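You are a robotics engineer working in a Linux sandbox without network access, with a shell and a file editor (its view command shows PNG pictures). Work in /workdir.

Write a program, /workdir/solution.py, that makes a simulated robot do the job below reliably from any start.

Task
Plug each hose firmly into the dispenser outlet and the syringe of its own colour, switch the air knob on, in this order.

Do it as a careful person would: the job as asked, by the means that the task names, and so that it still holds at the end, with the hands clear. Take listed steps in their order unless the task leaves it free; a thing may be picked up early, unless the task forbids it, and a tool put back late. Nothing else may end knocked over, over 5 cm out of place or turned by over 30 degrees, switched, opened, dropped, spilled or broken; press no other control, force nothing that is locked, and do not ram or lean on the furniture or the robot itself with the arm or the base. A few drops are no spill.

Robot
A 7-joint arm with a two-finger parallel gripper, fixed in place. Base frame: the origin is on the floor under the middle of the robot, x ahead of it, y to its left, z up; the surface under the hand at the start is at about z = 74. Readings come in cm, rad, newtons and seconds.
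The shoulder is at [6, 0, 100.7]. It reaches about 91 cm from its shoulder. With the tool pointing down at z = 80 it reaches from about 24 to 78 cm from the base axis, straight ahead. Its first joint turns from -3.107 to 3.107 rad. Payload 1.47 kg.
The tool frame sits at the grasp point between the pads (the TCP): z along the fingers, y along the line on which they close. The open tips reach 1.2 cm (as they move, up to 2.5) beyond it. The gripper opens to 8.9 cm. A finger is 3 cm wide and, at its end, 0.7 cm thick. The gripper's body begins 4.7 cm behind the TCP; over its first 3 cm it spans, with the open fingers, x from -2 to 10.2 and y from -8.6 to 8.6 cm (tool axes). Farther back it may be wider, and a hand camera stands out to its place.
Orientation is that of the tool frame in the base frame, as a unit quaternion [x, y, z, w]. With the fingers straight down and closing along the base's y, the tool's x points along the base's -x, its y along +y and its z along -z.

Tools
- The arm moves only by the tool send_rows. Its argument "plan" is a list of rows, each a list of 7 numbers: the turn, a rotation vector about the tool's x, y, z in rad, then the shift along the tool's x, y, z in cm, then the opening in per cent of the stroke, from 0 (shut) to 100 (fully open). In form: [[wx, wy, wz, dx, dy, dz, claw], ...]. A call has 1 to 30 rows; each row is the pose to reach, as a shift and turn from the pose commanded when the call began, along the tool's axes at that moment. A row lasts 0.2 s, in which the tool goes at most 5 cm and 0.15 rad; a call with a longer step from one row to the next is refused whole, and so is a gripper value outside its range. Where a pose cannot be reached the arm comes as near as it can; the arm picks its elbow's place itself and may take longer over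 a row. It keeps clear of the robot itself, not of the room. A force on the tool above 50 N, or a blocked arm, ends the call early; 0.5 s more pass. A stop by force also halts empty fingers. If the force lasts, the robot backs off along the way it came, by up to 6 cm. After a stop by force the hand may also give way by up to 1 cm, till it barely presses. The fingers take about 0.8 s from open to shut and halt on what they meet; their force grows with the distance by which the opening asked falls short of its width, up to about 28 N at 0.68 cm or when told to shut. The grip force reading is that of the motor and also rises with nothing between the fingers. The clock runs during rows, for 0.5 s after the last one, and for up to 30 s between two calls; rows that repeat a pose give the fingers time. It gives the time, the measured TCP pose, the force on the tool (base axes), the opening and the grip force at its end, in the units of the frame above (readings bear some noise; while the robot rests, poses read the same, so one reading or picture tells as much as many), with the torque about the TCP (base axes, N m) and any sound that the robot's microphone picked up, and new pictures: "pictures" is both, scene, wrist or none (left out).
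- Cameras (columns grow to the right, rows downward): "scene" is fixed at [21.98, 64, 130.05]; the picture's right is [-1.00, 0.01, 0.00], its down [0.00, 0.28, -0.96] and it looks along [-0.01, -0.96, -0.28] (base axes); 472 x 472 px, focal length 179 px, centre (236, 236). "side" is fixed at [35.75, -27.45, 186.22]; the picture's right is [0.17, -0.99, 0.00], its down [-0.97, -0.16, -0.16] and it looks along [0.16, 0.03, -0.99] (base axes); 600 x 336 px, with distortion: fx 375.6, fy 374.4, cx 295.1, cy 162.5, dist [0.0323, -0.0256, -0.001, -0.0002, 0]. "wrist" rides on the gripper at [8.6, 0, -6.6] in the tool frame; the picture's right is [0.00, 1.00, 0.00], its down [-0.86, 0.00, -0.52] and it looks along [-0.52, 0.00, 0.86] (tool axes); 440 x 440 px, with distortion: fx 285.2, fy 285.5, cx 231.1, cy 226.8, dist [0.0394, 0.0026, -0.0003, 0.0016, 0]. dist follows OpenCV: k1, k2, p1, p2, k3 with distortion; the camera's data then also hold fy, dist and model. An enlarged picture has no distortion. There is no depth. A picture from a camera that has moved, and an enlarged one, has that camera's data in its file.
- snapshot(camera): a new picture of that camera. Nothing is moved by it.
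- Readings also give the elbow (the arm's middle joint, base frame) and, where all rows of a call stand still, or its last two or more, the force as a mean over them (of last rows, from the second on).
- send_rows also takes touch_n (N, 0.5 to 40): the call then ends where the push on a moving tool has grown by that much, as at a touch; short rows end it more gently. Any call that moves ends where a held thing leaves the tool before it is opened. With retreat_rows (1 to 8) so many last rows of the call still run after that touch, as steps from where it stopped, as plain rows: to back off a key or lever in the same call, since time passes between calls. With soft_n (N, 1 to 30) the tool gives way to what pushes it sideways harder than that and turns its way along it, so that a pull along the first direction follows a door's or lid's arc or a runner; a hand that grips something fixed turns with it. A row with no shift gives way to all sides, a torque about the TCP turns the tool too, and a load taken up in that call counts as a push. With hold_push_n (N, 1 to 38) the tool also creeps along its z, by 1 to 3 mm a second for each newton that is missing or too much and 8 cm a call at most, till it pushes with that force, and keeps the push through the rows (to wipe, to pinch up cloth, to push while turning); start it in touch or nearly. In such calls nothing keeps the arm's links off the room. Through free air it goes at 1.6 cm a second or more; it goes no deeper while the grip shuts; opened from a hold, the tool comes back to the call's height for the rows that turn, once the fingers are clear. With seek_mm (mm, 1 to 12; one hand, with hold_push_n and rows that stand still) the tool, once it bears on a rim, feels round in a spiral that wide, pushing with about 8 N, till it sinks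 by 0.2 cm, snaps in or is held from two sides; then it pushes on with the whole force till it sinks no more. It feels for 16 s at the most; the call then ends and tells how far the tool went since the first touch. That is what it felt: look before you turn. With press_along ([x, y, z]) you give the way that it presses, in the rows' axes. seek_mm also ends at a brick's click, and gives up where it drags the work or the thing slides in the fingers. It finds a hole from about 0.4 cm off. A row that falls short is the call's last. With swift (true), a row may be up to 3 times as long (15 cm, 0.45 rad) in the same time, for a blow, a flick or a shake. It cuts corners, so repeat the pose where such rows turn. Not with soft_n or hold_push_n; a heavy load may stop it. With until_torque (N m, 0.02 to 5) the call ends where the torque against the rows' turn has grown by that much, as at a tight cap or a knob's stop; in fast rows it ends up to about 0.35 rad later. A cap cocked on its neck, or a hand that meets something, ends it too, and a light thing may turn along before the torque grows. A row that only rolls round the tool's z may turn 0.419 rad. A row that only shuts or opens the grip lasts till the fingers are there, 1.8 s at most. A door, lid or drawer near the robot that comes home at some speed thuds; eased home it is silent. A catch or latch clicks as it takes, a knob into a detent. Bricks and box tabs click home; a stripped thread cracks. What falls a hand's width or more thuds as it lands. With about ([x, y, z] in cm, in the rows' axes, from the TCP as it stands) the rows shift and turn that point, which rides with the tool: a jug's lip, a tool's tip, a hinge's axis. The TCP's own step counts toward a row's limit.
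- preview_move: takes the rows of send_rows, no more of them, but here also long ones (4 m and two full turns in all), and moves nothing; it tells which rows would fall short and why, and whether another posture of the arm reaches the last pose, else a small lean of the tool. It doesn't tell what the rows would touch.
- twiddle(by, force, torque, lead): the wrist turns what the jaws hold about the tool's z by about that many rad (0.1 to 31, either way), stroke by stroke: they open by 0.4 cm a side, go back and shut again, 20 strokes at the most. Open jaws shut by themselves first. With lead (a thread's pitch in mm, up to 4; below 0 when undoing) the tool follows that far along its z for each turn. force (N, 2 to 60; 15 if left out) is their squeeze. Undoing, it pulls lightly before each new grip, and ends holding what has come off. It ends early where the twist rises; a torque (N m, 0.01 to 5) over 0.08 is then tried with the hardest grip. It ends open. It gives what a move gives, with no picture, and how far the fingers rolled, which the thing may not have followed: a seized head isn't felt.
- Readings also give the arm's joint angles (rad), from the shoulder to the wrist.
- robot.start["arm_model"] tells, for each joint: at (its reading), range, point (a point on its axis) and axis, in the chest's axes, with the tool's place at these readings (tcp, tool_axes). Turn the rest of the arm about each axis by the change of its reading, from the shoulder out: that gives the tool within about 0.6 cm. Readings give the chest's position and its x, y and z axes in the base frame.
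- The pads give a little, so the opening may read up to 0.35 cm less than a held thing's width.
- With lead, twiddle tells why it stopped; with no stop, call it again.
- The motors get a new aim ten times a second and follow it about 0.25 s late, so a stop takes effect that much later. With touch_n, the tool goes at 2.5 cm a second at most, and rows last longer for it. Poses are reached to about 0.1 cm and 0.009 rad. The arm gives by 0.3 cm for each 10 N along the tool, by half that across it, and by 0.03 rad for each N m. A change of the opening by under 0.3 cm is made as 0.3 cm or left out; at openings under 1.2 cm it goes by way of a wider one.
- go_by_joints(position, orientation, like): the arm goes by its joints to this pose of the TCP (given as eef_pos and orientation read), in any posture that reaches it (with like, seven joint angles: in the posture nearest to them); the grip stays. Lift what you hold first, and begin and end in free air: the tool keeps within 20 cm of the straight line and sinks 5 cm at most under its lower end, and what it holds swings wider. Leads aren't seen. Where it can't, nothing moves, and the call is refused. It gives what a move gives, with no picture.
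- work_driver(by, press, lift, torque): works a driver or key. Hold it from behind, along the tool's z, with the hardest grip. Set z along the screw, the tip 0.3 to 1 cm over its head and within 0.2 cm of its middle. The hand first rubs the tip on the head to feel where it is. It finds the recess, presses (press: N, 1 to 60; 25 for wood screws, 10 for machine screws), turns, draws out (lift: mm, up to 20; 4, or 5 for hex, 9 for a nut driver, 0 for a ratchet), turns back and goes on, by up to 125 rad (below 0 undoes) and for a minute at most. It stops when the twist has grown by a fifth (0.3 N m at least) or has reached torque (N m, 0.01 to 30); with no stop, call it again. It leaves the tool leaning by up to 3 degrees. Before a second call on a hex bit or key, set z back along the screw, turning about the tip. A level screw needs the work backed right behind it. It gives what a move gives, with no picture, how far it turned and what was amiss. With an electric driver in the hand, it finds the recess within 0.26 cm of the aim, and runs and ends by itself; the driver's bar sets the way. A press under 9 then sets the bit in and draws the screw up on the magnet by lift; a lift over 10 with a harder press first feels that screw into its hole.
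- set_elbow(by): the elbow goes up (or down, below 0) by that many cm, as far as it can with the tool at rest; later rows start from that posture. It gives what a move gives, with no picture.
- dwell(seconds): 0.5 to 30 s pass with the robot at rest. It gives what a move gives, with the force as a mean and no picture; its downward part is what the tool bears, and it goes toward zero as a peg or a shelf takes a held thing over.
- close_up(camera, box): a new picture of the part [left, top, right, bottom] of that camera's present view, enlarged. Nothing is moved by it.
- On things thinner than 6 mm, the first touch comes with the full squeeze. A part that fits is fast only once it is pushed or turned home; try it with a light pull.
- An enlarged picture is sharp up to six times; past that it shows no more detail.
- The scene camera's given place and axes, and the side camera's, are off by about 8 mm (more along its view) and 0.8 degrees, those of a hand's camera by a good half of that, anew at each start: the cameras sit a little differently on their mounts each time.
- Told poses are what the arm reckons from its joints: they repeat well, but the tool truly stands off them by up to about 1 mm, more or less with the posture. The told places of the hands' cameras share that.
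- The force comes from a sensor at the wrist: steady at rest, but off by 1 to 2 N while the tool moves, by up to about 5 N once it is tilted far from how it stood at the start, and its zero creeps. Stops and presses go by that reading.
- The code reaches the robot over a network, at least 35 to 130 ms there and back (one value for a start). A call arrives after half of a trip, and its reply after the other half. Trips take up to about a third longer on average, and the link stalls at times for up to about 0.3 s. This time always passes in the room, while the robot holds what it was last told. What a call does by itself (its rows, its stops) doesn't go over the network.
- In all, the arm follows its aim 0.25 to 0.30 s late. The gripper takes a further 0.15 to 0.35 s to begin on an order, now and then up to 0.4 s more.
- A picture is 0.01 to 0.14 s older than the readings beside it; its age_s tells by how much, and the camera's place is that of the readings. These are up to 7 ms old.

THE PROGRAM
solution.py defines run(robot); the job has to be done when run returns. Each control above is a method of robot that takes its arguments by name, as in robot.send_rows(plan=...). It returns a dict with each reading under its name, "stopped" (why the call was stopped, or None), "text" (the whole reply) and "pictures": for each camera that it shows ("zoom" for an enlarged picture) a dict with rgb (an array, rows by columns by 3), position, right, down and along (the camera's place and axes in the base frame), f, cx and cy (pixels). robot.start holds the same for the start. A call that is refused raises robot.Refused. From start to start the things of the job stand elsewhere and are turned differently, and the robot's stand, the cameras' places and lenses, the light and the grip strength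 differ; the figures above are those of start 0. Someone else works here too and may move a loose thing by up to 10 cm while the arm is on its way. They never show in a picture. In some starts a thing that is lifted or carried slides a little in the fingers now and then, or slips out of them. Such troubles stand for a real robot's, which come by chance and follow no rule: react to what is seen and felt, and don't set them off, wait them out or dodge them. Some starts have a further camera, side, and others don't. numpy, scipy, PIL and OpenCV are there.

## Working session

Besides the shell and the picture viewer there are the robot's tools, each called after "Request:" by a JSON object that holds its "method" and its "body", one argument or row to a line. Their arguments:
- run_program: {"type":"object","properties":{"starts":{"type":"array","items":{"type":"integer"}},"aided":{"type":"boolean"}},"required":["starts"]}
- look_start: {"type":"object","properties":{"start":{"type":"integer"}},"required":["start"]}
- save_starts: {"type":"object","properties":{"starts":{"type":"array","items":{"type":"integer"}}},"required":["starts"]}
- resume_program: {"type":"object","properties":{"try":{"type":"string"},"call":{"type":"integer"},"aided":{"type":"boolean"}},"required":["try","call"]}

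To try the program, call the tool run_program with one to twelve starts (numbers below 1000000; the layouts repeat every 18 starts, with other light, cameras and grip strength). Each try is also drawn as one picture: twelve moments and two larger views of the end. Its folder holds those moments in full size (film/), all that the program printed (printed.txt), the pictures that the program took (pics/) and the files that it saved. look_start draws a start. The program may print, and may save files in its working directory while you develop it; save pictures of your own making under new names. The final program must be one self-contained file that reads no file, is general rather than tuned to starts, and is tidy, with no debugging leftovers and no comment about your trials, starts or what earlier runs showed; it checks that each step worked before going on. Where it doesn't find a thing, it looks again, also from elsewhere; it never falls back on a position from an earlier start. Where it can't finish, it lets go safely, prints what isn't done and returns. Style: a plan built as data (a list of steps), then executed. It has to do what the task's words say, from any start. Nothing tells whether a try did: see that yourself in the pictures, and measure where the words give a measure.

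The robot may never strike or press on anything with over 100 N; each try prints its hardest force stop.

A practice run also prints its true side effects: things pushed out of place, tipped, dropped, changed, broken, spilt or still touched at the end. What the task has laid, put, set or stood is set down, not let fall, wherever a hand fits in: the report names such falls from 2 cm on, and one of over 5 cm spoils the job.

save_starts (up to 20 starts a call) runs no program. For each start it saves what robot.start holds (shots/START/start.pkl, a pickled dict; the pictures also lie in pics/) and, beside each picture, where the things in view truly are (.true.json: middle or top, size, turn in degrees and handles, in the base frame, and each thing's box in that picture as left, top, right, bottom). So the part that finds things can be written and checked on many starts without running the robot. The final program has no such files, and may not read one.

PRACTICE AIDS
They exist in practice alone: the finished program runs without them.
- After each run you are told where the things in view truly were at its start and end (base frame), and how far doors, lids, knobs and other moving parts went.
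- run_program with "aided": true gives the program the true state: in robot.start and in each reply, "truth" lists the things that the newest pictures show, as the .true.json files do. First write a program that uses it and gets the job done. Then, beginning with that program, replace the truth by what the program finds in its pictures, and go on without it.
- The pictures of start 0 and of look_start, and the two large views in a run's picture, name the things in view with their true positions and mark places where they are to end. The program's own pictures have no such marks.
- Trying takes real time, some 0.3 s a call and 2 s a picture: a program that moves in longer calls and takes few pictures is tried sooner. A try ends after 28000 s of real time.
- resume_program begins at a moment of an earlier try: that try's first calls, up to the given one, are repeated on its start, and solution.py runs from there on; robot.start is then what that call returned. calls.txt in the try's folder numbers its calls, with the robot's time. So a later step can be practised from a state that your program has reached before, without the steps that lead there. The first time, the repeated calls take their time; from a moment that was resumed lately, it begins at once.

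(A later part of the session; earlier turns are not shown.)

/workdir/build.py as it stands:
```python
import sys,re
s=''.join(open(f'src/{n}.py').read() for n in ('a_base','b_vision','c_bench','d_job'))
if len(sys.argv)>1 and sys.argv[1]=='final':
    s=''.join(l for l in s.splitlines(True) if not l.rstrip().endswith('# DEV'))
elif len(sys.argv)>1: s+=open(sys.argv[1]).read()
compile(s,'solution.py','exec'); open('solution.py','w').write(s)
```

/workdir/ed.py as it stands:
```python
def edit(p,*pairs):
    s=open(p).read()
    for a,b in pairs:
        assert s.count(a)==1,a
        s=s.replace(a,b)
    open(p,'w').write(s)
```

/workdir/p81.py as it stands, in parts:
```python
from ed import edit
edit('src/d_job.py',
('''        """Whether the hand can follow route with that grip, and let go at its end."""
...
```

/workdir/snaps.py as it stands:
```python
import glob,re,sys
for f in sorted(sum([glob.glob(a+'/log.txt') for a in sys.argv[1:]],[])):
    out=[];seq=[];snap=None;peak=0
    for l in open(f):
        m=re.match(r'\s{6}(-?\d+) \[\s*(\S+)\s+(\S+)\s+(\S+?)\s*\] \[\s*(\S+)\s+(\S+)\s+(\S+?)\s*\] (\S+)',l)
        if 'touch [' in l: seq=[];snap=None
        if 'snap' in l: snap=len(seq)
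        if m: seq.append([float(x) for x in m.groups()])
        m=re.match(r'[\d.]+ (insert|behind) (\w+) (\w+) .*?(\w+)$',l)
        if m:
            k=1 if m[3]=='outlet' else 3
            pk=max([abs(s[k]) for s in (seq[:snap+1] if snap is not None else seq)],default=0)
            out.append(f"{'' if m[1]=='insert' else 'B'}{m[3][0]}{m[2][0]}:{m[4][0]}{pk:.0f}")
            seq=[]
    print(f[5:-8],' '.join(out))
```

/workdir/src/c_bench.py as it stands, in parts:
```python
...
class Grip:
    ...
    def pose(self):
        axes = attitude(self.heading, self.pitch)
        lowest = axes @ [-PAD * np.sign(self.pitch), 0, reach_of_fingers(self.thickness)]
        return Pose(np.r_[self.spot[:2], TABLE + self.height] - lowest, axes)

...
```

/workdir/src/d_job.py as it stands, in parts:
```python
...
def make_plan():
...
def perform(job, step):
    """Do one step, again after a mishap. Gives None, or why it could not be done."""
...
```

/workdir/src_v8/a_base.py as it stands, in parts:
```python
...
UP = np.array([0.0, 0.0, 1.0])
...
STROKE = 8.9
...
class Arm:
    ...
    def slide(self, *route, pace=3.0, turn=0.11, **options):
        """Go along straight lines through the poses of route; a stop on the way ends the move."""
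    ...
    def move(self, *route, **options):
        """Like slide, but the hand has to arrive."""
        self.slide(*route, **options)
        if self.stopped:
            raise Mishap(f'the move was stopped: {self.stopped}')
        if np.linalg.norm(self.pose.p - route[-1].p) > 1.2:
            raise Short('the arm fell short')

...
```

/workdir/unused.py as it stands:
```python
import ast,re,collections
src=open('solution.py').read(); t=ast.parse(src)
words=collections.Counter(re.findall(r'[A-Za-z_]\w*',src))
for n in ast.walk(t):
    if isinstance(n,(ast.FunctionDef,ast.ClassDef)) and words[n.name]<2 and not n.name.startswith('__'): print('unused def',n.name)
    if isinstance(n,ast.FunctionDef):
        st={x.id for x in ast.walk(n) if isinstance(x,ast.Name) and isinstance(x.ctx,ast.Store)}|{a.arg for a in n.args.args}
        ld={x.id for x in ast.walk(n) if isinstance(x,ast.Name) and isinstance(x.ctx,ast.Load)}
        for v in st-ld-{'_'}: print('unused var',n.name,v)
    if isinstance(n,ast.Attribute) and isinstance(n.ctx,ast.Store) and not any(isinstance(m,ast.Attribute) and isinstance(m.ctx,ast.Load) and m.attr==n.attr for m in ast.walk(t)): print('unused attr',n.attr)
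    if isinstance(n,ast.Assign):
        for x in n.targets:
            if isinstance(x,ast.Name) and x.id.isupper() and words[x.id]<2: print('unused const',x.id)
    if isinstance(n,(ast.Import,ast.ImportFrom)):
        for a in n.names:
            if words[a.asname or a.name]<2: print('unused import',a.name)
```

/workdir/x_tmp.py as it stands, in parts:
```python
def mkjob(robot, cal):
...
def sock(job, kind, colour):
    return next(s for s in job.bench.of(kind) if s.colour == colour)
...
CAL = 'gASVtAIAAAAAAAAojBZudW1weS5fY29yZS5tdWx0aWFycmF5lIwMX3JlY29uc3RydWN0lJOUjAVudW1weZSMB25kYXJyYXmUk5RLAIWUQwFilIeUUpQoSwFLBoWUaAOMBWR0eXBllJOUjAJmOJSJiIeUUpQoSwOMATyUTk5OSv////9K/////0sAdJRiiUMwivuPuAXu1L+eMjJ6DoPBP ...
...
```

Request:
{"method": "run_program", "body": {
  "starts": [128,95,115,98,100,101,104,195,107,163,175,106]
}}

```text
start 128: the program ran to its end; ended at 729 s after 433 calls; force stops 0; side effects: none; picture: runs/055_start128/film.png
truly, at the start (base frame, cm): yellow hose middle [36.8, 18.2, 74.3]; yellow hose plug middle [18.4, 33.9, 74.7], turned 50.0 degrees; yellow hose plug middle [55.2, 2.5, 74.7], turned -130.0 degrees; green hose middle [50.4, 21.4, 74.4]; green hose plug middle [37.7, 41.8, 74.7], turned 31.0 degrees; green hose plug middle [63.4, 1.1, 74.7], turned -151.0 degrees; red hose middle [39.7, 26.6, 74.4]; red hose plug middle [20.2, 39.4, 74.7], turned 56.0 degrees; red hose plug middle [59.5, 14.4, 74.7], turned -117.0 degrees; air knob middle [46.5, 44.9, 84.2], turned to 0.0 degrees (shut 0.0, open 90.0)
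truly, at the end (base frame, cm): yellow hose middle [51.8, 24.4, 83.9]; yellow hose plug middle [44.0, 39.0, 78.5], turned -44.0 degrees; yellow hose plug middle [67.2, 17.7, 89.7], turned 113.0 degrees; green hose middle [49.2, 25.2, 82.4]; green hose plug middle [48.1, 34.9, 78.5], turned -44.0 degrees; green hose plug middle [57.9, 26.9, 89.8], turned 90.0 degrees; red hose middle [48.3, 29.5, 83.6]; red hose plug middle [39.9, 43.1, 78.5], turned -43.0 degrees; red hose plug middle [62.6, 22.3, 89.7], turned 89.0 degrees; air knob middle [46.5, 44.9, 84.2], turned to 90.0 degrees (shut 0.0, open 90.0)
truly, parts that move: air knob turns from 0 (shut) to 90 (open) degrees: 0 at the start, 0 to 90 on the way, 90 at the end

start 95: the program ran to its end; ended at 614 s after 356 calls; force stops 0; side effects: none; picture: runs/055_start95/film.png
truly, at the start (base frame, cm): yellow hose middle [55.0, 7.3, 74.3]; yellow hose plug middle [36.8, 23.2, 74.7], turned 52.0 degrees; yellow hose plug middle [74.9, -6.8, 74.7], turned -128.0 degrees; green hose middle [62.3, 9.8, 74.4]; green hose plug middle [42.3, 23.7, 74.7], turned 49.0 degrees; green hose plug middle [82.5, -3.6, 74.7], turned -124.0 degrees; red hose middle [47.9, 25.4, 74.3]; red hose plug middle [34.2, 45.1, 74.7], turned 33.0 degrees; red hose plug middle [60.8, 5.6, 74.7], turned -142.0 degrees; air knob middle [53.5, 37.8, 84.2], turned to 0.0 degrees (shut 0.0, open 90.0)
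truly, at the end (base frame, cm): yellow hose middle [59.4, 17.6, 83.5]; yellow hose plug middle [51.1, 32.0, 78.5], turned -44.0 degrees; yellow hose plug middle [74.3, 10.6, 89.7], turned 85.0 degrees; green hose middle [57.9, 19.2, 81.1]; green hose plug middle [55.2, 27.9, 78.5], turned -44.0 degrees; green hose plug middle [65.1, 19.8, 89.9], turned 73.0 degrees; red hose middle [55.2, 22.1, 83.3]; red hose plug middle [47.0, 36.1, 78.5], turned -44.0 degrees; red hose plug middle [69.6, 15.2, 89.8], turned 91.0 degrees; air knob middle [53.5, 37.8, 84.2], turned to 90.0 degrees (shut 0.0, open 90.0)
truly, parts that move: air knob turns from 0 (shut) to 90 (open) degrees: 0 at the start, 0 to 90 on the way, 90 at the end

start 115: the program ran to its end; ended at 789 s after 443 calls; force stops 0; side effects: none; picture: runs/055_start115/film.png
truly, at the start (base frame, cm): yellow hose middle [24.3, 40.9, 74.3]; yellow hose plug middle [0.1, 41.2, 74.7], turned 89.0 degrees; yellow hose plug middle [48.5, 40.7, 74.7], turned -91.0 degrees; green hose middle [36.0, 56.2, 74.3]; green hose plug middle [11.7, 55.5, 74.7], turned 95.0 degrees; green hose plug middle [59.9, 60.1, 74.7], turned -85.0 degrees; red hose middle [29.3, 60.1, 74.8]; red hose plug middle [4.2, 57.3, 74.7], turned 100.0 degrees; red hose plug middle [51.9, 65.8, 74.7], turned -79.0 degrees; air knob middle [11.1, 64.6, 84.2], turned to 0.0 degrees (shut 0.0, open 90.0)
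truly, at the end (base frame, cm): yellow hose middle [29.5, 54.8, 83.7]; yellow hose plug middle [13.5, 58.7, 78.5], turned 0.0 degrees; yellow hose plug middle [45.0, 60.0, 89.7], turned 130.0 degrees; green hose middle [29.6, 54.0, 81.2]; green hose plug middle [19.3, 58.7, 78.5], turned 1.0 degrees; green hose plug middle [32.0, 59.9, 89.7], turned 131.0 degrees; red hose middle [23.4, 55.9, 83.6]; red hose plug middle [7.7, 58.7, 78.5], turned 1.0 degrees; red hose plug middle [38.5, 60.0, 89.7], turned 106.0 degrees; air knob middle [11.1, 64.6, 84.2], turned to 90.0 degrees (shut 0.0, open 90.0)
truly, parts that move: air knob turns from 0 (shut) to 90 (open) degrees: 0 at the start, 0 to 90 on the way, 90 at the end

start 98: the program ran to its end; ended at 565 s after 352 calls; force stops 1, the hardest at 50 N; side effects: none; picture: runs/055_start98/film.png
truly, at the start (base frame, cm): yellow hose middle [56.6, 10.7, 74.3]; yellow hose plug middle [44.8, 31.7, 74.7], turned 33.0 degrees; yellow hose plug middle [70.9, -9.1, 74.7], turned -147.0 degrees; green hose middle [47.3, 12.1, 74.3]; green hose plug middle [30.4, 29.4, 74.7], turned 44.0 degrees; green hose plug middle [64.3, -5.1, 74.7], turned -136.0 degrees; red hose middle [47.2, 24.1, 74.3]; red hose plug middle [31.3, 42.4, 74.7], turned 41.0 degrees; red hose plug middle [63.1, 5.9, 74.7], turned -139.0 degrees; air knob middle [53.5, 37.8, 84.2], turned to 0.0 degrees (shut 0.0, open 90.0); green bangle middle [15.3, 44.1, 74.4], turned -172.0 degrees; wide blue bangle middle [21.4, 50.3, 74.7], turned 169.0 degrees; yellow bangle middle [9.1, 50.3, 74.4], turned 157.0 degrees; wide pink bangle middle [27.6, 56.4, 75.0], turned 152.0 degrees
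truly, at the end (base frame, cm): yellow hose middle [59.3, 17.6, 83.4]; yellow hose plug middle [51.1, 31.9, 78.5], turned -44.0 degrees; yellow hose plug middle [74.2, 10.6, 89.7], turned 85.0 degrees; green hose middle [56.6, 18.7, 81.2]; green hose plug middle [55.2, 27.9, 78.5], turned -44.0 degrees; green hose plug middle [65.0, 19.8, 89.7], turned 86.0 degrees; red hose middle [55.3, 22.2, 83.1]; red hose plug middle [47.0, 36.1, 78.5], turned -44.0 degrees; red hose plug middle [69.6, 15.2, 89.7], turned 86.0 degrees; air knob middle [53.5, 37.8, 84.2], turned to 90.0 degrees (shut 0.0, open 90.0)
truly, parts that move: air knob turns from 0 (shut) to 90 (open) degrees: 0 at the start, 0 to 90 on the way, 90 at the end

start 100: the program ran to its end; ended at 646 s after 421 calls; force stops 0; side effects: none; picture: runs/055_start100/film.png
truly, at the start (base frame, cm): yellow hose middle [28.4, -13.4, 74.3]; yellow hose plug middle [28.1, 10.8, 74.8], turned -9.0 degrees; yellow hose plug middle [29.9, -37.6, 74.7], turned -178.0 degrees; green hose middle [31.1, 1.2, 74.3]; green hose plug middle [28.6, 25.3, 74.7], turned 2.0 degrees; green hose plug middle [34.0, -22.7, 74.7], turned -174.0 degrees; red hose middle [36.6, -0.1, 74.3]; red hose plug middle [33.9, 23.9, 74.7], turned 6.0 degrees; red hose plug middle [39.2, -24.2, 74.7], turned -174.0 degrees; air knob middle [54.6, 8.9, 84.2], turned to 0.0 degrees (shut 0.0, open 90.0)
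truly, at the end (base frame, cm): yellow hose middle [45.4, -10.4, 83.3]; yellow hose plug middle [48.7, 6.5, 78.5], turned -88.0 degrees; yellow hose plug middle [50.0, -24.9, 89.7], turned 44.0 degrees; green hose middle [42.8, -7.0, 82.8]; green hose plug middle [48.7, 0.7, 78.5], turned -88.0 degrees; green hose plug middle [50.0, -12.0, 89.7], turned 41.0 degrees; red hose middle [45.6, -4.5, 83.0]; red hose plug middle [48.7, 12.3, 78.5], turned -88.0 degrees; red hose plug middle [50.0, -18.5, 89.7], turned 41.0 degrees; air knob middle [54.6, 8.9, 84.2], turned to 90.0 degrees (shut 0.0, open 90.0)
truly, parts that move: air knob turns from 0 (shut) to 90 (open) degrees: 0 at the start, 0 to 90 on the way, 90 at the end

start 101: the program ran to its end; ended at 674 s after 393 calls; force stops 0; side effects: none; picture: runs/055_start101/film.png
truly, at the start (base frame, cm): yellow hose middle [29.5, 18.3, 74.3]; yellow hose plug middle [11.5, 34.5, 74.7], turned 48.0 degrees; yellow hose plug middle [47.6, 2.1, 74.7], turned -132.0 degrees; green hose middle [44.7, 19.7, 74.3]; green hose plug middle [30.8, 39.5, 74.7], turned 35.0 degrees; green hose plug middle [58.7, -0.1, 74.7], turned -145.0 degrees; red hose middle [43.2, 22.8, 74.4]; red hose plug middle [25.4, 39.1, 74.7], turned 49.0 degrees; red hose plug middle [61.5, 6.8, 74.7], turned -133.0 degrees; air knob middle [42.9, 41.4, 84.2], turned to 0.0 degrees (shut 0.0, open 90.0); green bangle middle [4.7, 47.7, 74.4], turned -172.0 degrees; wide blue bangle middle [10.8, 53.8, 74.7], turned 169.0 degrees
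truly, at the end (base frame, cm): yellow hose middle [49.0, 21.6, 83.9]; yellow hose plug middle [40.5, 35.5, 78.5], turned -44.0 degrees; yellow hose plug middle [63.6, 14.1, 89.7], turned 85.0 degrees; green hose middle [46.8, 22.1, 81.6]; green hose plug middle [44.6, 31.4, 78.5], turned -44.0 degrees; green hose plug middle [54.4, 23.4, 89.7], turned 87.0 degrees; red hose middle [44.7, 25.7, 83.1]; red hose plug middle [36.4, 39.6, 78.5], turned -44.0 degrees; red hose plug middle [59.0, 18.7, 89.7], turned 84.0 degrees; air knob middle [42.9, 41.4, 84.2], turned to 90.0 degrees (shut 0.0, open 90.0)
truly, parts that move: air knob turns from 0 (shut) to 90 (open) degrees: 0 at the start, 0 to 90 on the way, 90 at the end

start 104: the program ran to its end; ended at 597 s after 355 calls; force stops 0; side effects: none; picture: runs/055_start104/film.png
truly, at the start (base frame, cm): yellow hose middle [36.3, 14.2, 74.4]; yellow hose plug middle [19.0, 30.9, 74.7], turned 49.0 degrees; yellow hose plug middle [53.3, -3.0, 74.7], turned -135.0 degrees; green hose middle [31.9, 20.9, 74.3]; green hose plug middle [13.1, 35.8, 74.7], turned 51.0 degrees; green hose plug middle [50.8, 6.0, 74.7], turned -131.0 degrees; red hose middle [47.6, 13.5, 74.3]; red hose plug middle [34.8, 34.0, 74.7], turned 32.0 degrees; red hose plug middle [60.5, -7.0, 74.7], turned -148.0 degrees; air knob middle [46.5, 37.8, 84.2], turned to 0.0 degrees (shut 0.0, open 90.0)
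truly, at the end (base frame, cm): yellow hose middle [52.3, 18.0, 84.1]; yellow hose plug middle [44.0, 32.0, 78.5], turned -46.0 degrees; yellow hose plug middle [67.2, 10.6, 89.7], turned 86.0 degrees; green hose middle [49.5, 18.0, 82.5]; green hose plug middle [48.1, 27.9, 78.5], turned -43.0 degrees; green hose plug middle [58.0, 19.8, 89.7], turned 86.0 degrees; red hose middle [48.9, 22.7, 83.3]; red hose plug middle [39.9, 36.1, 78.5], turned -46.0 degrees; red hose plug middle [62.6, 15.2, 89.7], turned 85.0 degrees; air knob middle [46.5, 37.8, 84.2], turned to 90.0 degrees (shut 0.0, open 90.0)
truly, parts that move: air knob turns from 0 (shut) to 90 (open) degrees: 0 at the start, 0 to 90 on the way, 90 at the end

start 195: the program ran to its end; ended at 799 s after 449 calls; force stops 0; side effects: none; picture: runs/055_start195/film.png
truly, at the start (base frame, cm): yellow hose middle [31.6, 15.8, 74.3]; yellow hose plug middle [14.4, 32.8, 74.7], turned 45.0 degrees; yellow hose plug middle [48.8, -1.2, 74.7], turned -135.0 degrees; green hose middle [42.0, 24.5, 74.4]; green hose plug middle [30.9, 45.4, 74.7], turned 35.0 degrees; green hose plug middle [53.8, 4.1, 74.7], turned -144.0 degrees; red hose middle [48.2, 20.8, 74.3]; red hose plug middle [29.9, 36.0, 74.7], turned 48.0 degrees; red hose plug middle [67.0, 6.1, 74.7], turned -131.0 degrees; air knob middle [39.4, 44.9, 84.2], turned to 0.0 degrees (shut 0.0, open 90.0)
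truly, at the end (base frame, cm): yellow hose middle [46.2, 24.7, 83.9]; yellow hose plug middle [36.9, 39.0, 78.5], turned -43.0 degrees; yellow hose plug middle [60.1, 17.7, 89.7], turned 87.0 degrees; green hose middle [42.4, 26.8, 82.1]; green hose plug middle [41.0, 34.9, 78.5], turned -44.0 degrees; green hose plug middle [50.9, 26.9, 89.7], turned 84.0 degrees; red hose middle [42.1, 28.8, 83.4]; red hose plug middle [32.8, 43.1, 78.5], turned -42.0 degrees; red hose plug middle [55.5, 22.3, 89.7], turned 87.0 degrees; air knob middle [39.4, 44.9, 84.2], turned to 90.0 degrees (shut 0.0, open 90.0)
truly, parts that move: air knob turns from 0 (shut) to 90 (open) degrees: 0 at the start, 0 to 90 on the way, 90 at the end

start 107: the program ran to its end; ended at 725 s after 414 calls; force stops 0; side effects: none; picture: runs/055_start107/film.png
truly, at the start (base frame, cm): yellow hose middle [28.6, 29.3, 74.3]; yellow hose plug middle [13.6, 48.3, 74.7], turned 38.0 degrees; yellow hose plug middle [43.6, 10.2, 74.7], turned -142.0 degrees; green hose middle [48.7, 30.5, 74.5]; green hose plug middle [31.7, 47.7, 74.7], turned 48.0 degrees; green hose plug middle [67.7, 15.3, 74.7], turned -132.0 degrees; red hose middle [42.6, 32.2, 74.3]; red hose plug middle [24.4, 48.2, 74.7], turned 49.0 degrees; red hose plug middle [60.8, 16.2, 74.7], turned -131.0 degrees; air knob middle [42.9, 48.4, 84.2], turned to 0.0 degrees (shut 0.0, open 90.0)
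truly, at the end (base frame, cm): yellow hose middle [48.9, 28.6, 84.0]; yellow hose plug middle [40.4, 42.5, 78.5], turned -47.0 degrees; yellow hose plug middle [63.6, 21.2, 89.7], turned 87.0 degrees; green hose middle [45.3, 29.1, 81.4]; green hose plug middle [44.5, 38.5, 78.5], turned -45.0 degrees; green hose plug middle [54.4, 30.3, 89.7], turned 55.0 degrees; red hose middle [44.6, 32.8, 83.4]; red hose plug middle [36.4, 46.7, 78.5], turned -44.0 degrees; red hose plug middle [59.0, 25.8, 89.7], turned 85.0 degrees; air knob middle [42.9, 48.4, 84.2], turned to 90.0 degrees (shut 0.0, open 90.0)
truly, parts that move: air knob turns from 0 (shut) to 90 (open) degrees: 0 at the start, 0 to 90 on the way, 90 at the end

start 163: the program ran to its end; ended at 920 s after 511 calls; force stops 0; side effects: none; picture: runs/055_start163/film.png
truly, at the start (base frame, cm): yellow hose middle [32.6, 34.3, 74.3]; yellow hose plug middle [15.9, 51.9, 74.7], turned 44.0 degrees; yellow hose plug middle [49.3, 16.8, 74.7], turned -136.0 degrees; green hose middle [34.9, 26.3, 74.3]; green hose plug middle [18.2, 43.9, 74.7], turned 43.0 degrees; green hose plug middle [51.5, 8.8, 74.7], turned -137.0 degrees; red hose middle [47.2, 34.7, 74.6]; red hose plug middle [30.3, 52.3, 74.7], turned 50.0 degrees; red hose plug middle [67.2, 20.9, 74.7], turned -130.0 degrees; air knob middle [39.4, 52.0, 84.2], turned to 0.0 degrees (shut 0.0, open 90.0)
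truly, at the end (base frame, cm): yellow hose middle [45.0, 32.2, 84.0]; yellow hose plug middle [36.9, 46.1, 78.5], turned 121.0 degrees; yellow hose plug middle [60.1, 24.7, 89.7], turned 94.0 degrees; green hose middle [42.1, 32.3, 82.4]; green hose plug middle [41.0, 42.0, 78.5], turned -45.0 degrees; green hose plug middle [50.9, 34.0, 89.7], turned 88.0 degrees; red hose middle [42.2, 35.6, 83.2]; red hose plug middle [32.8, 50.2, 78.5], turned -44.0 degrees; red hose plug middle [55.5, 29.4, 89.7], turned 88.0 degrees; air knob middle [39.4, 52.0, 84.2], turned to 90.0 degrees (shut 0.0, open 90.0)
truly, parts that move: air knob turns from 0 (shut) to 90 (open) degrees: 0 at the start, 0 to 90 on the way, 90 at the end

start 175: the program ran to its end; ended at 632 s after 374 calls; force stops 0; side effects: none; picture: runs/055_start175/film.png
truly, at the start (base frame, cm): yellow hose middle [49.8, 14.4, 74.4]; yellow hose plug middle [29.0, 26.5, 74.7], turned 59.0 degrees; yellow hose plug middle [70.5, 2.0, 74.7], turned -125.0 degrees; green hose middle [38.1, 29.6, 74.5]; green hose plug middle [24.8, 49.5, 74.7], turned 35.0 degrees; green hose plug middle [52.0, 9.8, 74.7], turned -149.0 degrees; red hose middle [46.3, 20.5, 74.3]; red hose plug middle [31.8, 39.9, 74.7], turned 37.0 degrees; red hose plug middle [60.6, 1.0, 74.7], turned -144.0 degrees; air knob middle [46.5, 44.9, 84.2], turned to 0.0 degrees (shut 0.0, open 90.0)
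truly, at the end (base frame, cm): yellow hose middle [52.5, 25.0, 83.9]; yellow hose plug middle [44.0, 39.0, 78.5], turned -43.0 degrees; yellow hose plug middle [67.1, 17.6, 89.7], turned 77.0 degrees; green hose middle [48.7, 26.8, 81.9]; green hose plug middle [48.1, 34.9, 78.5], turned -44.0 degrees; green hose plug middle [58.0, 26.9, 89.7], turned 86.0 degrees; red hose middle [48.9, 29.7, 83.4]; red hose plug middle [39.9, 43.1, 78.5], turned -45.0 degrees; red hose plug middle [62.6, 22.3, 89.7], turned 86.0 degrees; air knob middle [46.5, 44.9, 84.2], turned to 90.0 degrees (shut 0.0, open 90.0)
truly, parts that move: air knob turns from 0 (shut) to 90 (open) degrees: 0 at the start, 0 to 90 on the way, 90 at the end

start 106: the program ran to its end; ended at 631 s after 400 calls; force stops 0; side effects: none; picture: runs/055_start106/film.png
truly, at the start (base frame, cm): yellow hose middle [48.0, 7.9, 74.3]; yellow hose plug middle [32.0, 26.0, 74.7], turned 42.0 degrees; yellow hose plug middle [64.1, -10.2, 74.7], turned -138.0 degrees; green hose middle [56.3, 8.7, 74.3]; green hose plug middle [41.1, 27.5, 74.7], turned 42.0 degrees; green hose plug middle [73.3, -8.8, 74.7], turned -138.0 degrees; red hose middle [45.2, 22.3, 74.3]; red hose plug middle [27.3, 38.5, 74.7], turned 48.0 degrees; red hose plug middle [63.1, 6.0, 74.7], turned -132.0 degrees; air knob middle [53.5, 37.8, 84.2], turned to 0.0 degrees (shut 0.0, open 90.0)
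truly, at the end (base frame, cm): yellow hose middle [60.0, 17.5, 83.9]; yellow hose plug middle [51.1, 32.0, 78.5], turned -44.0 degrees; yellow hose plug middle [74.2, 10.6, 89.7], turned 89.0 degrees; green hose middle [56.4, 18.2, 82.2]; green hose plug middle [55.2, 27.9, 78.5], turned -44.0 degrees; green hose plug middle [65.0, 19.8, 89.7], turned 86.0 degrees; red hose middle [56.4, 22.0, 83.3]; red hose plug middle [47.0, 36.1, 78.5], turned -44.0 degrees; red hose plug middle [69.6, 15.3, 89.7], turned 88.0 degrees; air knob middle [53.5, 37.8, 84.2], turned to 90.0 degrees (shut 0.0, open 90.0)
truly, parts that move: air knob turns from 0 (shut) to 90 (open) degrees: 0 at the start, 0 to 90 on the way, 90 at the end
```

```bash
cd /workdir; python snaps.py 'runs/055_*'; cat runs/055_*/printed.txt; grep -v blob runs/055_start95/log.txt | grep -B24 -A30 'insert green syringe' | cut -c1-130; grep 'gap ' runs/055_start95/log.txt; grep -h 'MISHAP\|mishap\|FAILED\|rake\|haul' runs/055_*/log.txt | cut -c1-120
```

```text
055_start100 og:s28 Bog:h33 oy:h25 or:s26 Bor:h26 sg:s26 Bsg:h18 sr:s27 Bsr:h27 sy:s26 Bsy:h26
055_start101 og:h29 oy:h26 or:h27 sg:s25 Bsg:h26 sr:h24 sy:h21
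055_start104 og:h29 oy:h26 or:h20 sg:s27 Bsg:h38 sr:h21 sy:h24
055_start106 og:h27 oy:h27 or:h27 sg:s26 Bsg:h26 sr:s26 Bsr:h26 sy:s28 Bsy:h26
055_start107 og:s16 Bog:h31 oy:h25 or:h26 sg:h27 sr:h17 sy:h21
055_start115 og:h23 oy:h23 or:h16 sg:h17 sr:s27 Bsr:h19 sy:h17
055_start128 og:h27 oy:h26 or:h20 sg:r25 sg:s17 Bsg:h37 sr:r14 sr:r13 sr:h18 sy:h21
055_start163 og:s16 Bog:h22 oy:s16 Boy:h21 or:h27 sg:s27 Bsg:h26 sr:s27 Bsr:h26 sy:h24
055_start175 og:h27 oy:h24 or:h28 sg:h18 sr:h17 sy:h21
055_start195 og:h20 oy:h22 or:h27 sg:s25 Bsg:h38 sr:s25 Bsr:h26 sy:s26 Bsy:h19
055_start95 og:h20 oy:s15 Boy:h25 or:h23 sg:h27 sr:h24 sy:h24
055_start98 og:h23 oy:h22 or:h20 sg:h17 sr:h31 sy:h21
   resting 0.996 [(np.float64(0.996), 0)]
   via hub
   relook [ 0.03 -0.04  0.02] 0.999758895344131 [] [82.53 -3.68 74.77] -122.88969357319328
   resting 0.99 [(np.float64(0.99), 0)]
   down [ 0.03 -0.05 -0.06] [ 0.1 -0.1  0. ]
   width 1.68
   inspect [-0.08 -0.02 -0.  ] [-0.   -0.06  0.  ] 0.989 1.68 tip [-0.08 -0.02  0.  ]
   carry [array([ -9.21, -48.32,  79.5 ]), array([-18.92, -34.79,  84.07]), array([-12.63, -21.26,  94.64]), array([ -6.63, -21.26
   inspect [-0.02 -0.01 -0.  ] [ 0.   -0.05  0.  ] 0.99 1.68 tip [-0.02 -0.01  0.  ]
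      touch [-0.13  1.07  3.6 ] [ 0.07  0.03 -0.17]
      5 [0.08 0.12 4.88] [ 0.1   0.03 -0.16] 1.68
      10 [-0.25  0.08  9.07] [ 0.09  0.04 -0.32] 1.68
      14 [-0.42 -0.04 13.51] [ 0.1   0.03 -0.37] 1.68
      18 [ 1.19 -0.71 15.79] [ 0.12  0.03 -0.47] 1.68
      22 [ 1.05 -0.25 21.15] [ 0.11  0.03 -0.52] 1.68
      25 [ 0.69 -0.45 24.12] [ 0.09  0.05 -0.57] 1.68
      28 [-0.67  0.5  27.43] [ 0.12  0.05 -0.6 ] 1.68
   ! 337.9 None ['heard: snap']
      31 [ 1.56 -1.41 27.46] [ 0.04  0.05 -0.9 ] 1.63
      33 [ 1.35  0.45 32.11] [ 0.03  0.07 -0.9 ] 1.63
      4 [-1.38  0.33  5.86] [ 0.04  0.07 -0.87] 1.63
      0 [-1.03 -0.05 -0.1 ] [ 0.03  0.07 -0.88] 1.63
      -4 [-2.48  0.36 -6.6 ] [ 0.04  0.06 -0.86] 1.63
      0 [0.45 0.92 1.15] [ 0.03  0.07 -0.86] 1.63
345.3 insert green syringe (0, 0) home
   via hub
367.5 free red syringe [-17.33 -29.12  74.75] -80 True [(False, True), (False, True), (False, True)]
   crossings yellow red [-16.73 -42.41  74.78] [-18.93 -25.52  74.45] [19.24 22.91] []
   shift [-16.73 -42.41  74.78] -85 25 1.732 0.1 [-6.88  3.    0.  ] 7
   down [ 0.01  0.   -0.02] [ 0.1 -0.2  0.3]
   width 1.68
417.3 free red syringe [-17.32 -29.15  74.75] -78 True [(True, True), (True, True), (True, True)]
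   resting 0.989 [(np.float64(0.989), 0)]
   relook [-0.03 -0.04 -0.  ] 0.9999646462314683 [] [61.94  4.97 74.75] -123.21794027073454
   resting 0.992 [(np.float64(0.992), 0)]
   down [-0.01 -0.03 -0.02] [ 0.3 -0.2  0.2]
   width 1.68
   inspect [-0.08 -0.   -0.  ] [ 0.   -0.01  0.02] 0.993 1.68 tip [-0.08 -0.    0.  ]
   carry [array([-17.58, -27.65,  79.5 ]), array([-12.79, -27.77,  94.61]), array([ -6.79, -27.77,  94.61])]
   inspect [-0.02 -0.02 -0.  ] [-0.   -0.02  0.02] 0.994 1.68 tip [-0.02 -0.02  0.  ]
      touch [-0.86  1.3   3.51] [-0.03  0.   -0.16]
      5 [0.02 0.4  5.18] [-0.02  0.   -0.19] 1.68
      10 [ 0.28 -0.77  7.82] [-0.02 -0.   -0.26] 1.68
      14 [ 0.55 -0.13 12.46] [-0.03 -0.   -0.44] 1.68
      18 [-1.06  0.24 17.15] [-0.02  0.   -0.48] 1.68
      22 [-0.04 -0.13 21.45] [-0.04  0.01 -0.55] 1.68
      25 [ 1.51 -0.3  23.49] [-0.05  0.04 -0.6 ] 1.68
   ! 463.1 None ['heard: snap']
      28 [ 1.87 -0.51 24.08] [-0.11  0.06 -0.98] 1.68
      32 [ 0.85 -1.07 31.25] [-0.1   0.05 -0.98] 1.68
      4 [0.59 0.59 4.95] [-0.1   0.05 -0.95] 1.68
      0 [-1.57 -1.01  0.02] [-0.09  0.05 -0.95] 1.68
      -4 [-1.93  0.5  -6.63] [-0.09  0.05 -0.94] 1.68
      0 [-0.12  1.36  0.74] [-0.09  0.06 -0.94] 1.68
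470.5 insert red syringe (0, 0) home
   gap yellow outlet [ 0.07 -0.01 -0.  ] 1.0
   gap red syringe [ 0.02  0.06 -0.01] 1.0
   gap yellow syringe [0.08 0.02 0.05] 0.99
   gap green syringe [-0.09  0.02 -0.  ] 1.0
   gap red outlet [ 0.02 -0.01  0.  ] 0.99
   gap yellow outlet [ 0.04 -0.03 -0.  ] 1.0
   gap green outlet [ 0.03 -0.01 -0.  ] 1.0
   mishap Mishap('the hand came down on something')
725.7 MISHAP the plug has slid too far in the fingers
```

```bash
cd /workdir && rm -rf src_v9 && cp -r src src_v9 && python build.py final && python unused.py; awk 'length>120' solution.py; wc -l solution.py; grep -n 'DEV\|note(\|pickle\|open(\|truth\|imwrite\|dbg\|print(' solution.py; python -m pyflakes solution.py 2>/dev/null; grep -n '#' solution.py | grep -v '# ---' | cut -c1-150; sed -n '/def free(/,/def take(/p' solution.py
```

```text
1923 solution.py
837:    def footprint(self, skip):
876:        return all(self.share(mask, grip.footprint(skip)) < 0.012 for mask, skip in [(self.plugs, 0.2), *hoses])
1410:            for route in filter(lambda route: self.is_open(route, grip), routes(grip)):
1421:    def is_open(self, route, grip):
1923:        print('Not done:', *undone, sep='\n  ')
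21:# A plug is a hexagonal body with a pin in front and a ferrule behind. Its x points to the pin.
129:PLUG_NECK = prism(-BODY / 2 - 4.0, -BODY / 2, 1.2)     # where the plug holds its hose off the table
166:    POST = np.array([-10.5, 17.0])      # the robot's own camera post
687:    heading: float          # of the hand at the socket
688:    pick_pitches: tuple     # of the hand as it takes the plug, the best first
689:    pitch: float            # of the hand at the socket, after the best pick
690:    lead: float             # how far the fingers' front corner is ahead of the plug's middle
691:    shoulder_pitch: float   # of the hand as it pushes a plug from behind
692:    rest_heading: float     # the handiest way for the plug to lie
704:    state: str = 'empty'    # then 'started' with a plug part way in, then 'home'
705:    snapped: bool = False   # whether its plug was heard to snap in
706:    presses: int = 0        # how often its plug was pressed with full force
707:    gap: float = PIN        # how far its plug stands off
726:    EDGE = -31.5    # of the table
917:    FOLDED = 2.7    # the elbow angle beyond which the arm is in its own way when it swings
1024:    # The bearings at which the arm can look over the table. Every second one is tried first.
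1026:    # Hand heading, hand pitch and distance of the views that measure the holes.
1034:    # Camera places over the bench (x, y from the end's usual area, height) and hand pitches for finding plugs.
1037:    # Aims across a socket, tried in turn while the pin lands on the rim.
1039:    # The pushes on a plug as it is held and from behind.
1042:    # How far a pin that is in its hole advances at least, from one push to another.
1044:    # Doubt in the pose of a held plug, along and about its axes.
1049:    # How far back from the TCP the hand keeps off hanging hoses when it picks a plug up.
1051:    # The widest gap under a plug that counts as home, and under one that has snapped in and will go no farther.
1054:    # The opening at which the fingers are free of a plug.
1061:        self.overviews = []     # the wide views in which the station was found
1062:        self.held = None        # the pose of the plug in the fingers, in the tool frame
1063:        self.match = 0.0        # how well that pose fitted the picture when the plug was taken
1064:        self.taken_at = None    # where the hand took it
1065:        self.tried = []         # the grips that the hand has set out for
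1067:    # -- finding the station
1170:    # -- finding and freeing plugs
1484:    # -- taking and leaving
1629:    # -- plugging in
1831:    # -- the air
1882:    vital: bool = False     # nothing after it can be done without it
1883:    proof: bool = False     # it can only be done once all before it has been made good
    def free(self, socket, to_take=True):
        """Shift the plug for socket until it lies in front and ready to be taken.

        Gives its pose, the pitch at which to take it and a close view of it.
        """
        crossed = 0
        for attempt in range(16):
            self.survey(socket)
            plug, view = self.locate(socket)
            try:
                if plug is None:
                    moved = self.haul(socket) or self.draw_out(socket, view)
                elif not self.in_front(plug):
                    moved = self.shift(socket, plug, view) or self.dislodge(socket, plug)
                elif not to_take:
                    return None
                elif socket.kind == 'syringe' and crossed < 3 and self.uncross(socket, view):
                    moved, crossed = True, crossed + 1
                else:
                    close = self.bench.hide(self.eye.look(plug.p, margin=4.0))
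                    plug = fit_resting([close], socket.colour, plug)
                    pitch = self.pitch_for(socket, plug, view)
                    if pitch is not None:
                        return plug, pitch, close
                    remedies = [self.shift, self.make_way]
                    if Tangle(view, socket.colour, plug).covers(plug) or attempt % 3 == 2:
                        remedies.reverse()
                    moved = any(remedy(socket, plug, view) for remedy in remedies) or self.dislodge(socket, plug)
                if not moved:
                    raise Failed(f'the {socket.colour} hose cannot be reached')
            except Mishap:
                self.let_go()
        raise Failed(f'the {socket.colour} plug could not be laid free')

    def neighbours(self, socket, view):
        """The other empty sockets of that kind, each with a plug of its colour that lies in view."""
        return [(other, plug) for other in self.bench.of(socket.kind) if other is not socket and not other.plugged
                for plug in find_plugs(view, other.colour)]

    def make_way(self, socket, plug, view):
        """Shift a plug nearby whose hose lies against the one for socket."""
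        around = plug([[x, y, -0.4] for x in np.arange(-2.5, 2.6, 0.2) for y in np.arange(-2.2, 2.3, 0.2)])
        return any(self.shift(other, near, view) for other, near in self.neighbours(socket, view)
                   if np.linalg.norm(near.p - plug.p) < 12
                   and view.sample(view.mask(other.colour), around).mean() > 0.03)

    def uncross(self, socket, view):
        """Bring a plug to the front whose hose lies over the one for socket, and would be wound round it."""
        bench = self.bench
        hose = bench.frame.local(view.on_level(np.argwhere(view.mask(socket.colour))[:, ::-1], TABLE + HOSE / 2))
        for other, plug in self.neighbours(socket, view):
            local = bench.frame.local(plug.p)
            gaps = np.linalg.norm(hose - local, axis=1)
            if gaps.min() > 14 or hose[gaps.argmin(), 0] > local[0] + 1:
                continue
            if (self.ends_on_top(view, plug, other.colour, socket.colour)
                    and self.shift(other, plug, view, behind=hose[gaps < gaps.min() + 10, 0].min() - 5)):
                return True
        return False

    def ends_on_top(self, view, plug, colour, other):
        """Whether the hose of plug lies over the other one where the two cross nearest to plug."""
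        meetings, seen = find_meetings(view, colour, other), []
        for point in sorted(meetings, key=lambda point: np.linalg.norm(point - plug.p)):
            if any(np.linalg.norm(point - middle) < 4 for middle in seen):
                continue
            seen.append(point)
            close = self.bench.hide(self.eye.look(point, margin=9.0))
            over, under = [[np.linalg.norm(crossing - plug.p) for crossing in find_crossings(close, *pair)]
                           for pair in ((other, colour), (colour, other))]
            if over or under:
                return min(over, default=np.inf) < min(under, default=np.inf)
        return False

    def grips_on_hose(self, socket, view, end):
        partner = self.bench.partner(socket)
        return hose_grips([(point, heading) for point, heading in find_hose(view, socket.colour)
                           if self.bench.frame.local(point)[0] > self.bench.EDGE + 2.5
                           and not (partner.plugged and np.linalg.norm(point - partner.hole) < 13)], end)

    def shift(self, socket, plug, view, behind=np.inf):
        """Draw plug onto open table, about as far out as behind. False where there is no way to."""
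        tangle = Tangle(view, socket.colour, plug)

        def routes(grip):
            if np.linalg.norm(grip.spot - plug.p) < 7:
                return self.drag_routes(grip, self.resting_places(socket, plug, grip, tangle, behind))
            return self.pulls(plug.p, grip) if np.isinf(behind) else []

        return self.drag(spare_grips(plug) + self.grips_on_hose(socket, view, plug.p), routes, tangle)

    def dislodge(self, socket, plug):
        """Move a plug that offers no grip."""
        return self.shift_other_end(socket, plug) or self.rake(plug)

    def rake(self, plug):
        """Scrape a plug away from the station with the shut fingers."""
        arm, bench = self.arm, self.bench
        for grip in rakes(plug, bench.heading) if bench.frame.local(plug.p)[0] > bench.front - 12 else []:
            hover = None if self.is_spent(grip) else self.approach(grip)
            if hover is not None:
                self.tried.append(grip)
                arm.open_to(0)
                self.pilot.go(hover)
                arm.move(grip.pose() + 2 * UP, touch_n=8)
                arm.slide(grip.pose(), pace=0.3, touch_n=2)
                arm.slide(arm.pose + bench.frame.R @ [-0.3, 0, -0.15], arm.pose + bench.frame.R @ [-4, 0, -0.3],
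                          pace=0.5, touch_n=12)
                arm.slide(arm.pose + 3 * UP, pace=1.0)
                return True
        return False

    def shift_other_end(self, socket, plug):
        """Pull plug along by the far end of its hose."""
        partner = self.bench.partner(socket)
        end, view = (None, None) if partner.plugged else self.locate(partner)
        if end is None:
            return False
        grips = spare_grips(end) + self.grips_on_hose(socket, view, end.p)
        grips.sort(key=lambda grip: np.linalg.norm(grip.spot - plug.p) // 6)
        return self.drag(grips, lambda grip: self.pulls(plug.p, grip), Tangle(view, socket.colour, end))

    def draw_out(self, socket, view):
        """Pull at a hose whose plug is hidden or does not lie on the table."""
        unseen = lying(socket.hole, 0.0)
        return self.drag(self.grips_on_hose(socket, view, unseen.p), lambda grip: self.pulls(unseen.p, grip),
                         Tangle(view, socket.colour, unseen))

    def haul(self, socket):
        """Bring the end of a hose back that hangs over the table's edge."""
        bench = self.bench
        for view in filter(None, (self.look_down(bench.EDGE + 11, y, 40) for y in (0, -16, -32))):
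            hose = [point for point, _ in find_hose(view, socket.colour)]
            end = min(hose, key=lambda point: bench.frame.local(point)[0], default=bench.knob)
            if bench.frame.local(end)[0] < bench.EDGE + 2.5:
                grips = [grip for grip in self.grips_on_hose(socket, view, end) if np.linalg.norm(grip.spot - end) < 12]
                if self.drag(grips, lambda grip: self.hoists(socket, grip), Tangle(view, socket.colour, lying(end, 0))):
                    return True
        return False

    def drag(self, grips, routes, tangle):
        """Take the first of grips that serves, and lay what it holds at the end of one of its routes."""
        arm = self.arm
        for grip in grips:
            hover = self.approach(grip) if self.is_free(grip, tangle) else None
            if hover is None:
                continue
            for route in filter(lambda route: self.is_open(route, grip), routes(grip)):
                self.tried.append(grip)
                arm.open_to(grip.opening)
                self.pilot.go(hover)
                self.take(grip)
                arm.move(*route[1:-1], pace=1.0, touch_n=9)
                arm.slide(route[-1] + 0.1 * UP, pace=0.5, touch_n=3)
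                self.let_go()
                return True
        return False

    def is_open(self, route, grip):
        return not self.pilot.snags(route, grip.opening) and self.pilot.passable(route[:-1], grip.opening, 0.25)

    def drag_routes(self, grip, goals):
        """Ways for the hand from grip to the first goals: low until it is clear of the station, then higher."""
        bench, start = self.bench, grip.pose()
        depth = bench.frame.local(grip.spot)[0] - bench.front
        detours = [[start + bench.frame.R @ [-depth - far, side, 4]] for far in (14, 18, 22) for side in (0, 6)]
        detours = [[]] + detours * bool(self.pilot.canopy.top.any())
        for goal in filter(lambda goal: self.pilot.admits(goal, self.RELEASE, 0.5), itertools.islice(goals, 8)):
            for side, detour in itertools.product((0, -3, 3) if depth > -3 else (0,), detours):
                aside = start + bench.frame.R @ [0, side, 0.7]
                out = aside - max(0.0, depth + 6) * bench.frame.R[:, 0]
                yield [start, start + 0.7 * UP, aside, out, out + 2 * UP, *detour, goal + 3 * UP, goal]

    def pulls(self, end, grip):
        """Ways for the hand that pull the distant end of a hose along."""
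        bench = self.bench
        spot, away = bench.frame.local(grip.spot), bench.frame.R.T @ unit(grip.spot - end)
        shifts = [bench.frame.R @ [min(bench.front - depth - spot[0], 0), pull * away[1], 0]
                  for depth in (16, 13) for pull in ((11, 6, 0) if self.pilot.canopy.top.any() else (4, 0))]
        return self.drag_routes(grip, [grip.pose() + shift for shift in shifts if np.linalg.norm(shift) > 3])

    def hoists(self, socket, grip):
        """Ways for the hand that lift a hanging plug over the table's edge and lay its hose down behind it."""
        bench, start = self.bench, grip.pose()
        inward = bench.front - 12 - bench.frame.local(grip.spot)[0]
        side = np.sign(bench.frame.R[:, 1] @ (bench.partner(socket).hole - socket.hole))
        for along, height in itertools.product((22, 14, 7), (28, 20)):
            top, goal = (start + bench.frame.R @ shift for shift in ([inward, 0, height], [inward, side * along, 0]))
            yield [start, start + 3 * UP, top, goal + 3 * UP, goal]

    def resting_places(self, socket, plug, grip, tangle, behind):
        """Where the hand may end when it shifts a plug with that grip, the best place first."""
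        bench, style, partner = self.bench, STYLES[socket.kind], self.bench.partner(socket)
        spot, by_hose, places = bench.frame.local(grip.spot), grip.thickness == HOSE, []
        turn = 0.0 if by_hose else np.clip(wrap(bench.heading + style.rest_heading - heading_of(plug.R[:, 0])), -1, 1)
        patch = np.array([[x, y, -0.5] for x in np.arange(-3, 3.1, 0.25) for y in np.arange(-3.2, 3.3, 0.25)])
        lane = bench.frame.local(socket.hole)[1] - 6 if socket.kind == 'syringe' and partner.plugged else np.inf
        leash = max(42, np.linalg.norm(plug.p - partner.hole)) if partner.plugged else np.inf
        sideways = np.arange(min(0, lane - spot[1]) - 7.5, 8, 1.5)
        for x, y in itertools.product(bench.front - np.arange(7, 23, 1.5), sideways):
            shift = bench.frame.R @ [x - spot[0], y, 0]
            motion = Pose(grip.spot + shift, spin(turn * UP)) * Pose(-grip.spot, np.eye(3))
            laid = motion * plug
            local = bench.frame.local(laid.p)
            taut = np.linalg.norm(laid.p - partner.hole) > leash
            if np.linalg.norm(shift) > 2.5 and not taut and local[0] < min(bench.front - 6.5, behind + 3.5):
                crowding = 300 * tangle.share(tangle.others, laid(patch)) + 5 * tangle.fouling(plug, laid)
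                pushing = max(0.0, -shift @ plug.R[:, 0]) / 4 + (max(0.0, shift @ plug.R[:, 0]) if by_hose else 0.0)
                misplaced = 8 * max(0.0, local[0] - behind) + max(0.0, local[1] - lane)
                places.append((crowding + 0.3 * np.linalg.norm(shift) + pushing + misplaced, motion))
        motions = [motion for _, motion in sorted(places, key=lambda pair: pair[0])[:100]]
        if socket.kind == 'syringe' and not partner.plugged:
            ends = (motion * grip.pose() for motion in motions)
            yield from (end for end in ends if self.pilot.admits(end, grip.opening, 1.2))
        for pitch, trailing in [(pitch, True) for pitch in style.pick_pitches] + [(style.pick_pitches[0], False)]:
            for motion in motions:
                laid = motion * plug
                sprung = lying(laid.p, heading_of(laid.p - plug([-14, 0, 0])), tilt_of(plug))
                if (not trailing or self.ready(socket, sprung, pitch, 0.6)) and self.ready(socket, laid, pitch, 1.2):
                    yield motion * grip.pose()

    # -- taking and leaving

    def take(self, grip):
```

```bash
cd /workdir && cat > p82.py <<'EOF'
from ed import edit
edit('src/d_job.py',
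("""                arm.move(*route[1:-1], pace=1.0, touch_n=9)
                arm.slide(route[-1] + 0.1 * UP, pace=0.5, touch_n=3)
""","""                arm.slide(*route[1:-1], pace=1.0, touch_n=9)
                arm.slide(arm.pose + (route[-1].p[2] + 0.1 - arm.pose.p[2]) * UP, pace=0.5, touch_n=3)
"""))
EOF
python p82.py; cat > e1.py <<'EOF'
def run(robot):
    job = mkjob(robot, CAL); b = job.bench; arm = job.arm; arm.opening = 100 * arm.width / STROKE
    for s in b.sockets: s.state = 'home'; s.snapped = True
    s = sock(job, 'syringe', 'yellow'); s.state = 'empty'; s.snapped = False
    for step in make_plan()[10:]:
        print(step.aim, perform(job, step), arm.clock)
EOF
python mkx.py runs/048_start139/cal.pkl e1.py
```

```text
(no output)
```

Request:
{"method": "resume_program", "body": {
  "try": "048_start139",
  "call": 372
}}

```text
start 139: the program ran to its end; ended at 875 s after 147 calls; force stops 0; side effects: none; picture: runs/056_start139/film.png
truly, at the start (base frame, cm): yellow hose middle [49.8, 14.4, 74.4]; yellow hose plug middle [29.0, 26.5, 74.7], turned 59.0 degrees; yellow hose plug middle [70.5, 2.0, 74.7], turned -125.0 degrees; green hose middle [38.1, 29.6, 74.5]; green hose plug middle [24.8, 49.5, 74.7], turned 35.0 degrees; green hose plug middle [52.0, 9.8, 74.7], turned -149.0 degrees; red hose middle [46.3, 20.5, 74.3]; red hose plug middle [31.8, 39.9, 74.7], turned 37.0 degrees; red hose plug middle [60.6, 1.0, 74.7], turned -144.0 degrees; air knob middle [46.5, 44.9, 84.2], turned to 0.0 degrees (shut 0.0, open 90.0)
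truly, at the end (base frame, cm): yellow hose middle [54.8, 25.2, 77.9]; yellow hose plug middle [44.0, 39.0, 78.5], turned -44.0 degrees; yellow hose plug middle [70.2, 12.1, 74.9], turned 152.0 degrees; green hose middle [48.1, 26.3, 81.0]; green hose plug middle [48.1, 34.9, 78.5], turned -43.0 degrees; green hose plug middle [58.0, 26.9, 89.7], turned 86.0 degrees; red hose middle [49.6, 29.3, 83.3]; red hose plug middle [39.9, 43.1, 78.5], turned -44.0 degrees; red hose plug middle [62.6, 22.2, 89.7], turned 57.0 degrees; air knob middle [46.5, 44.9, 84.2], turned to 0.0 degrees (shut 0.0, open 90.0)
truly, parts that move: air knob turns from 0 (shut) to 90 (open) degrees: 0 at the start, 0 to 0 on the way, 0 at the end
plug the third syringe the yellow hose cannot be reached 818.8
check all plugs the yellow hose cannot be reached 871.9
switch the air on the air stays off, for no plug is home in the yellow syringe 873.5
take the hand clear None 875.3
```

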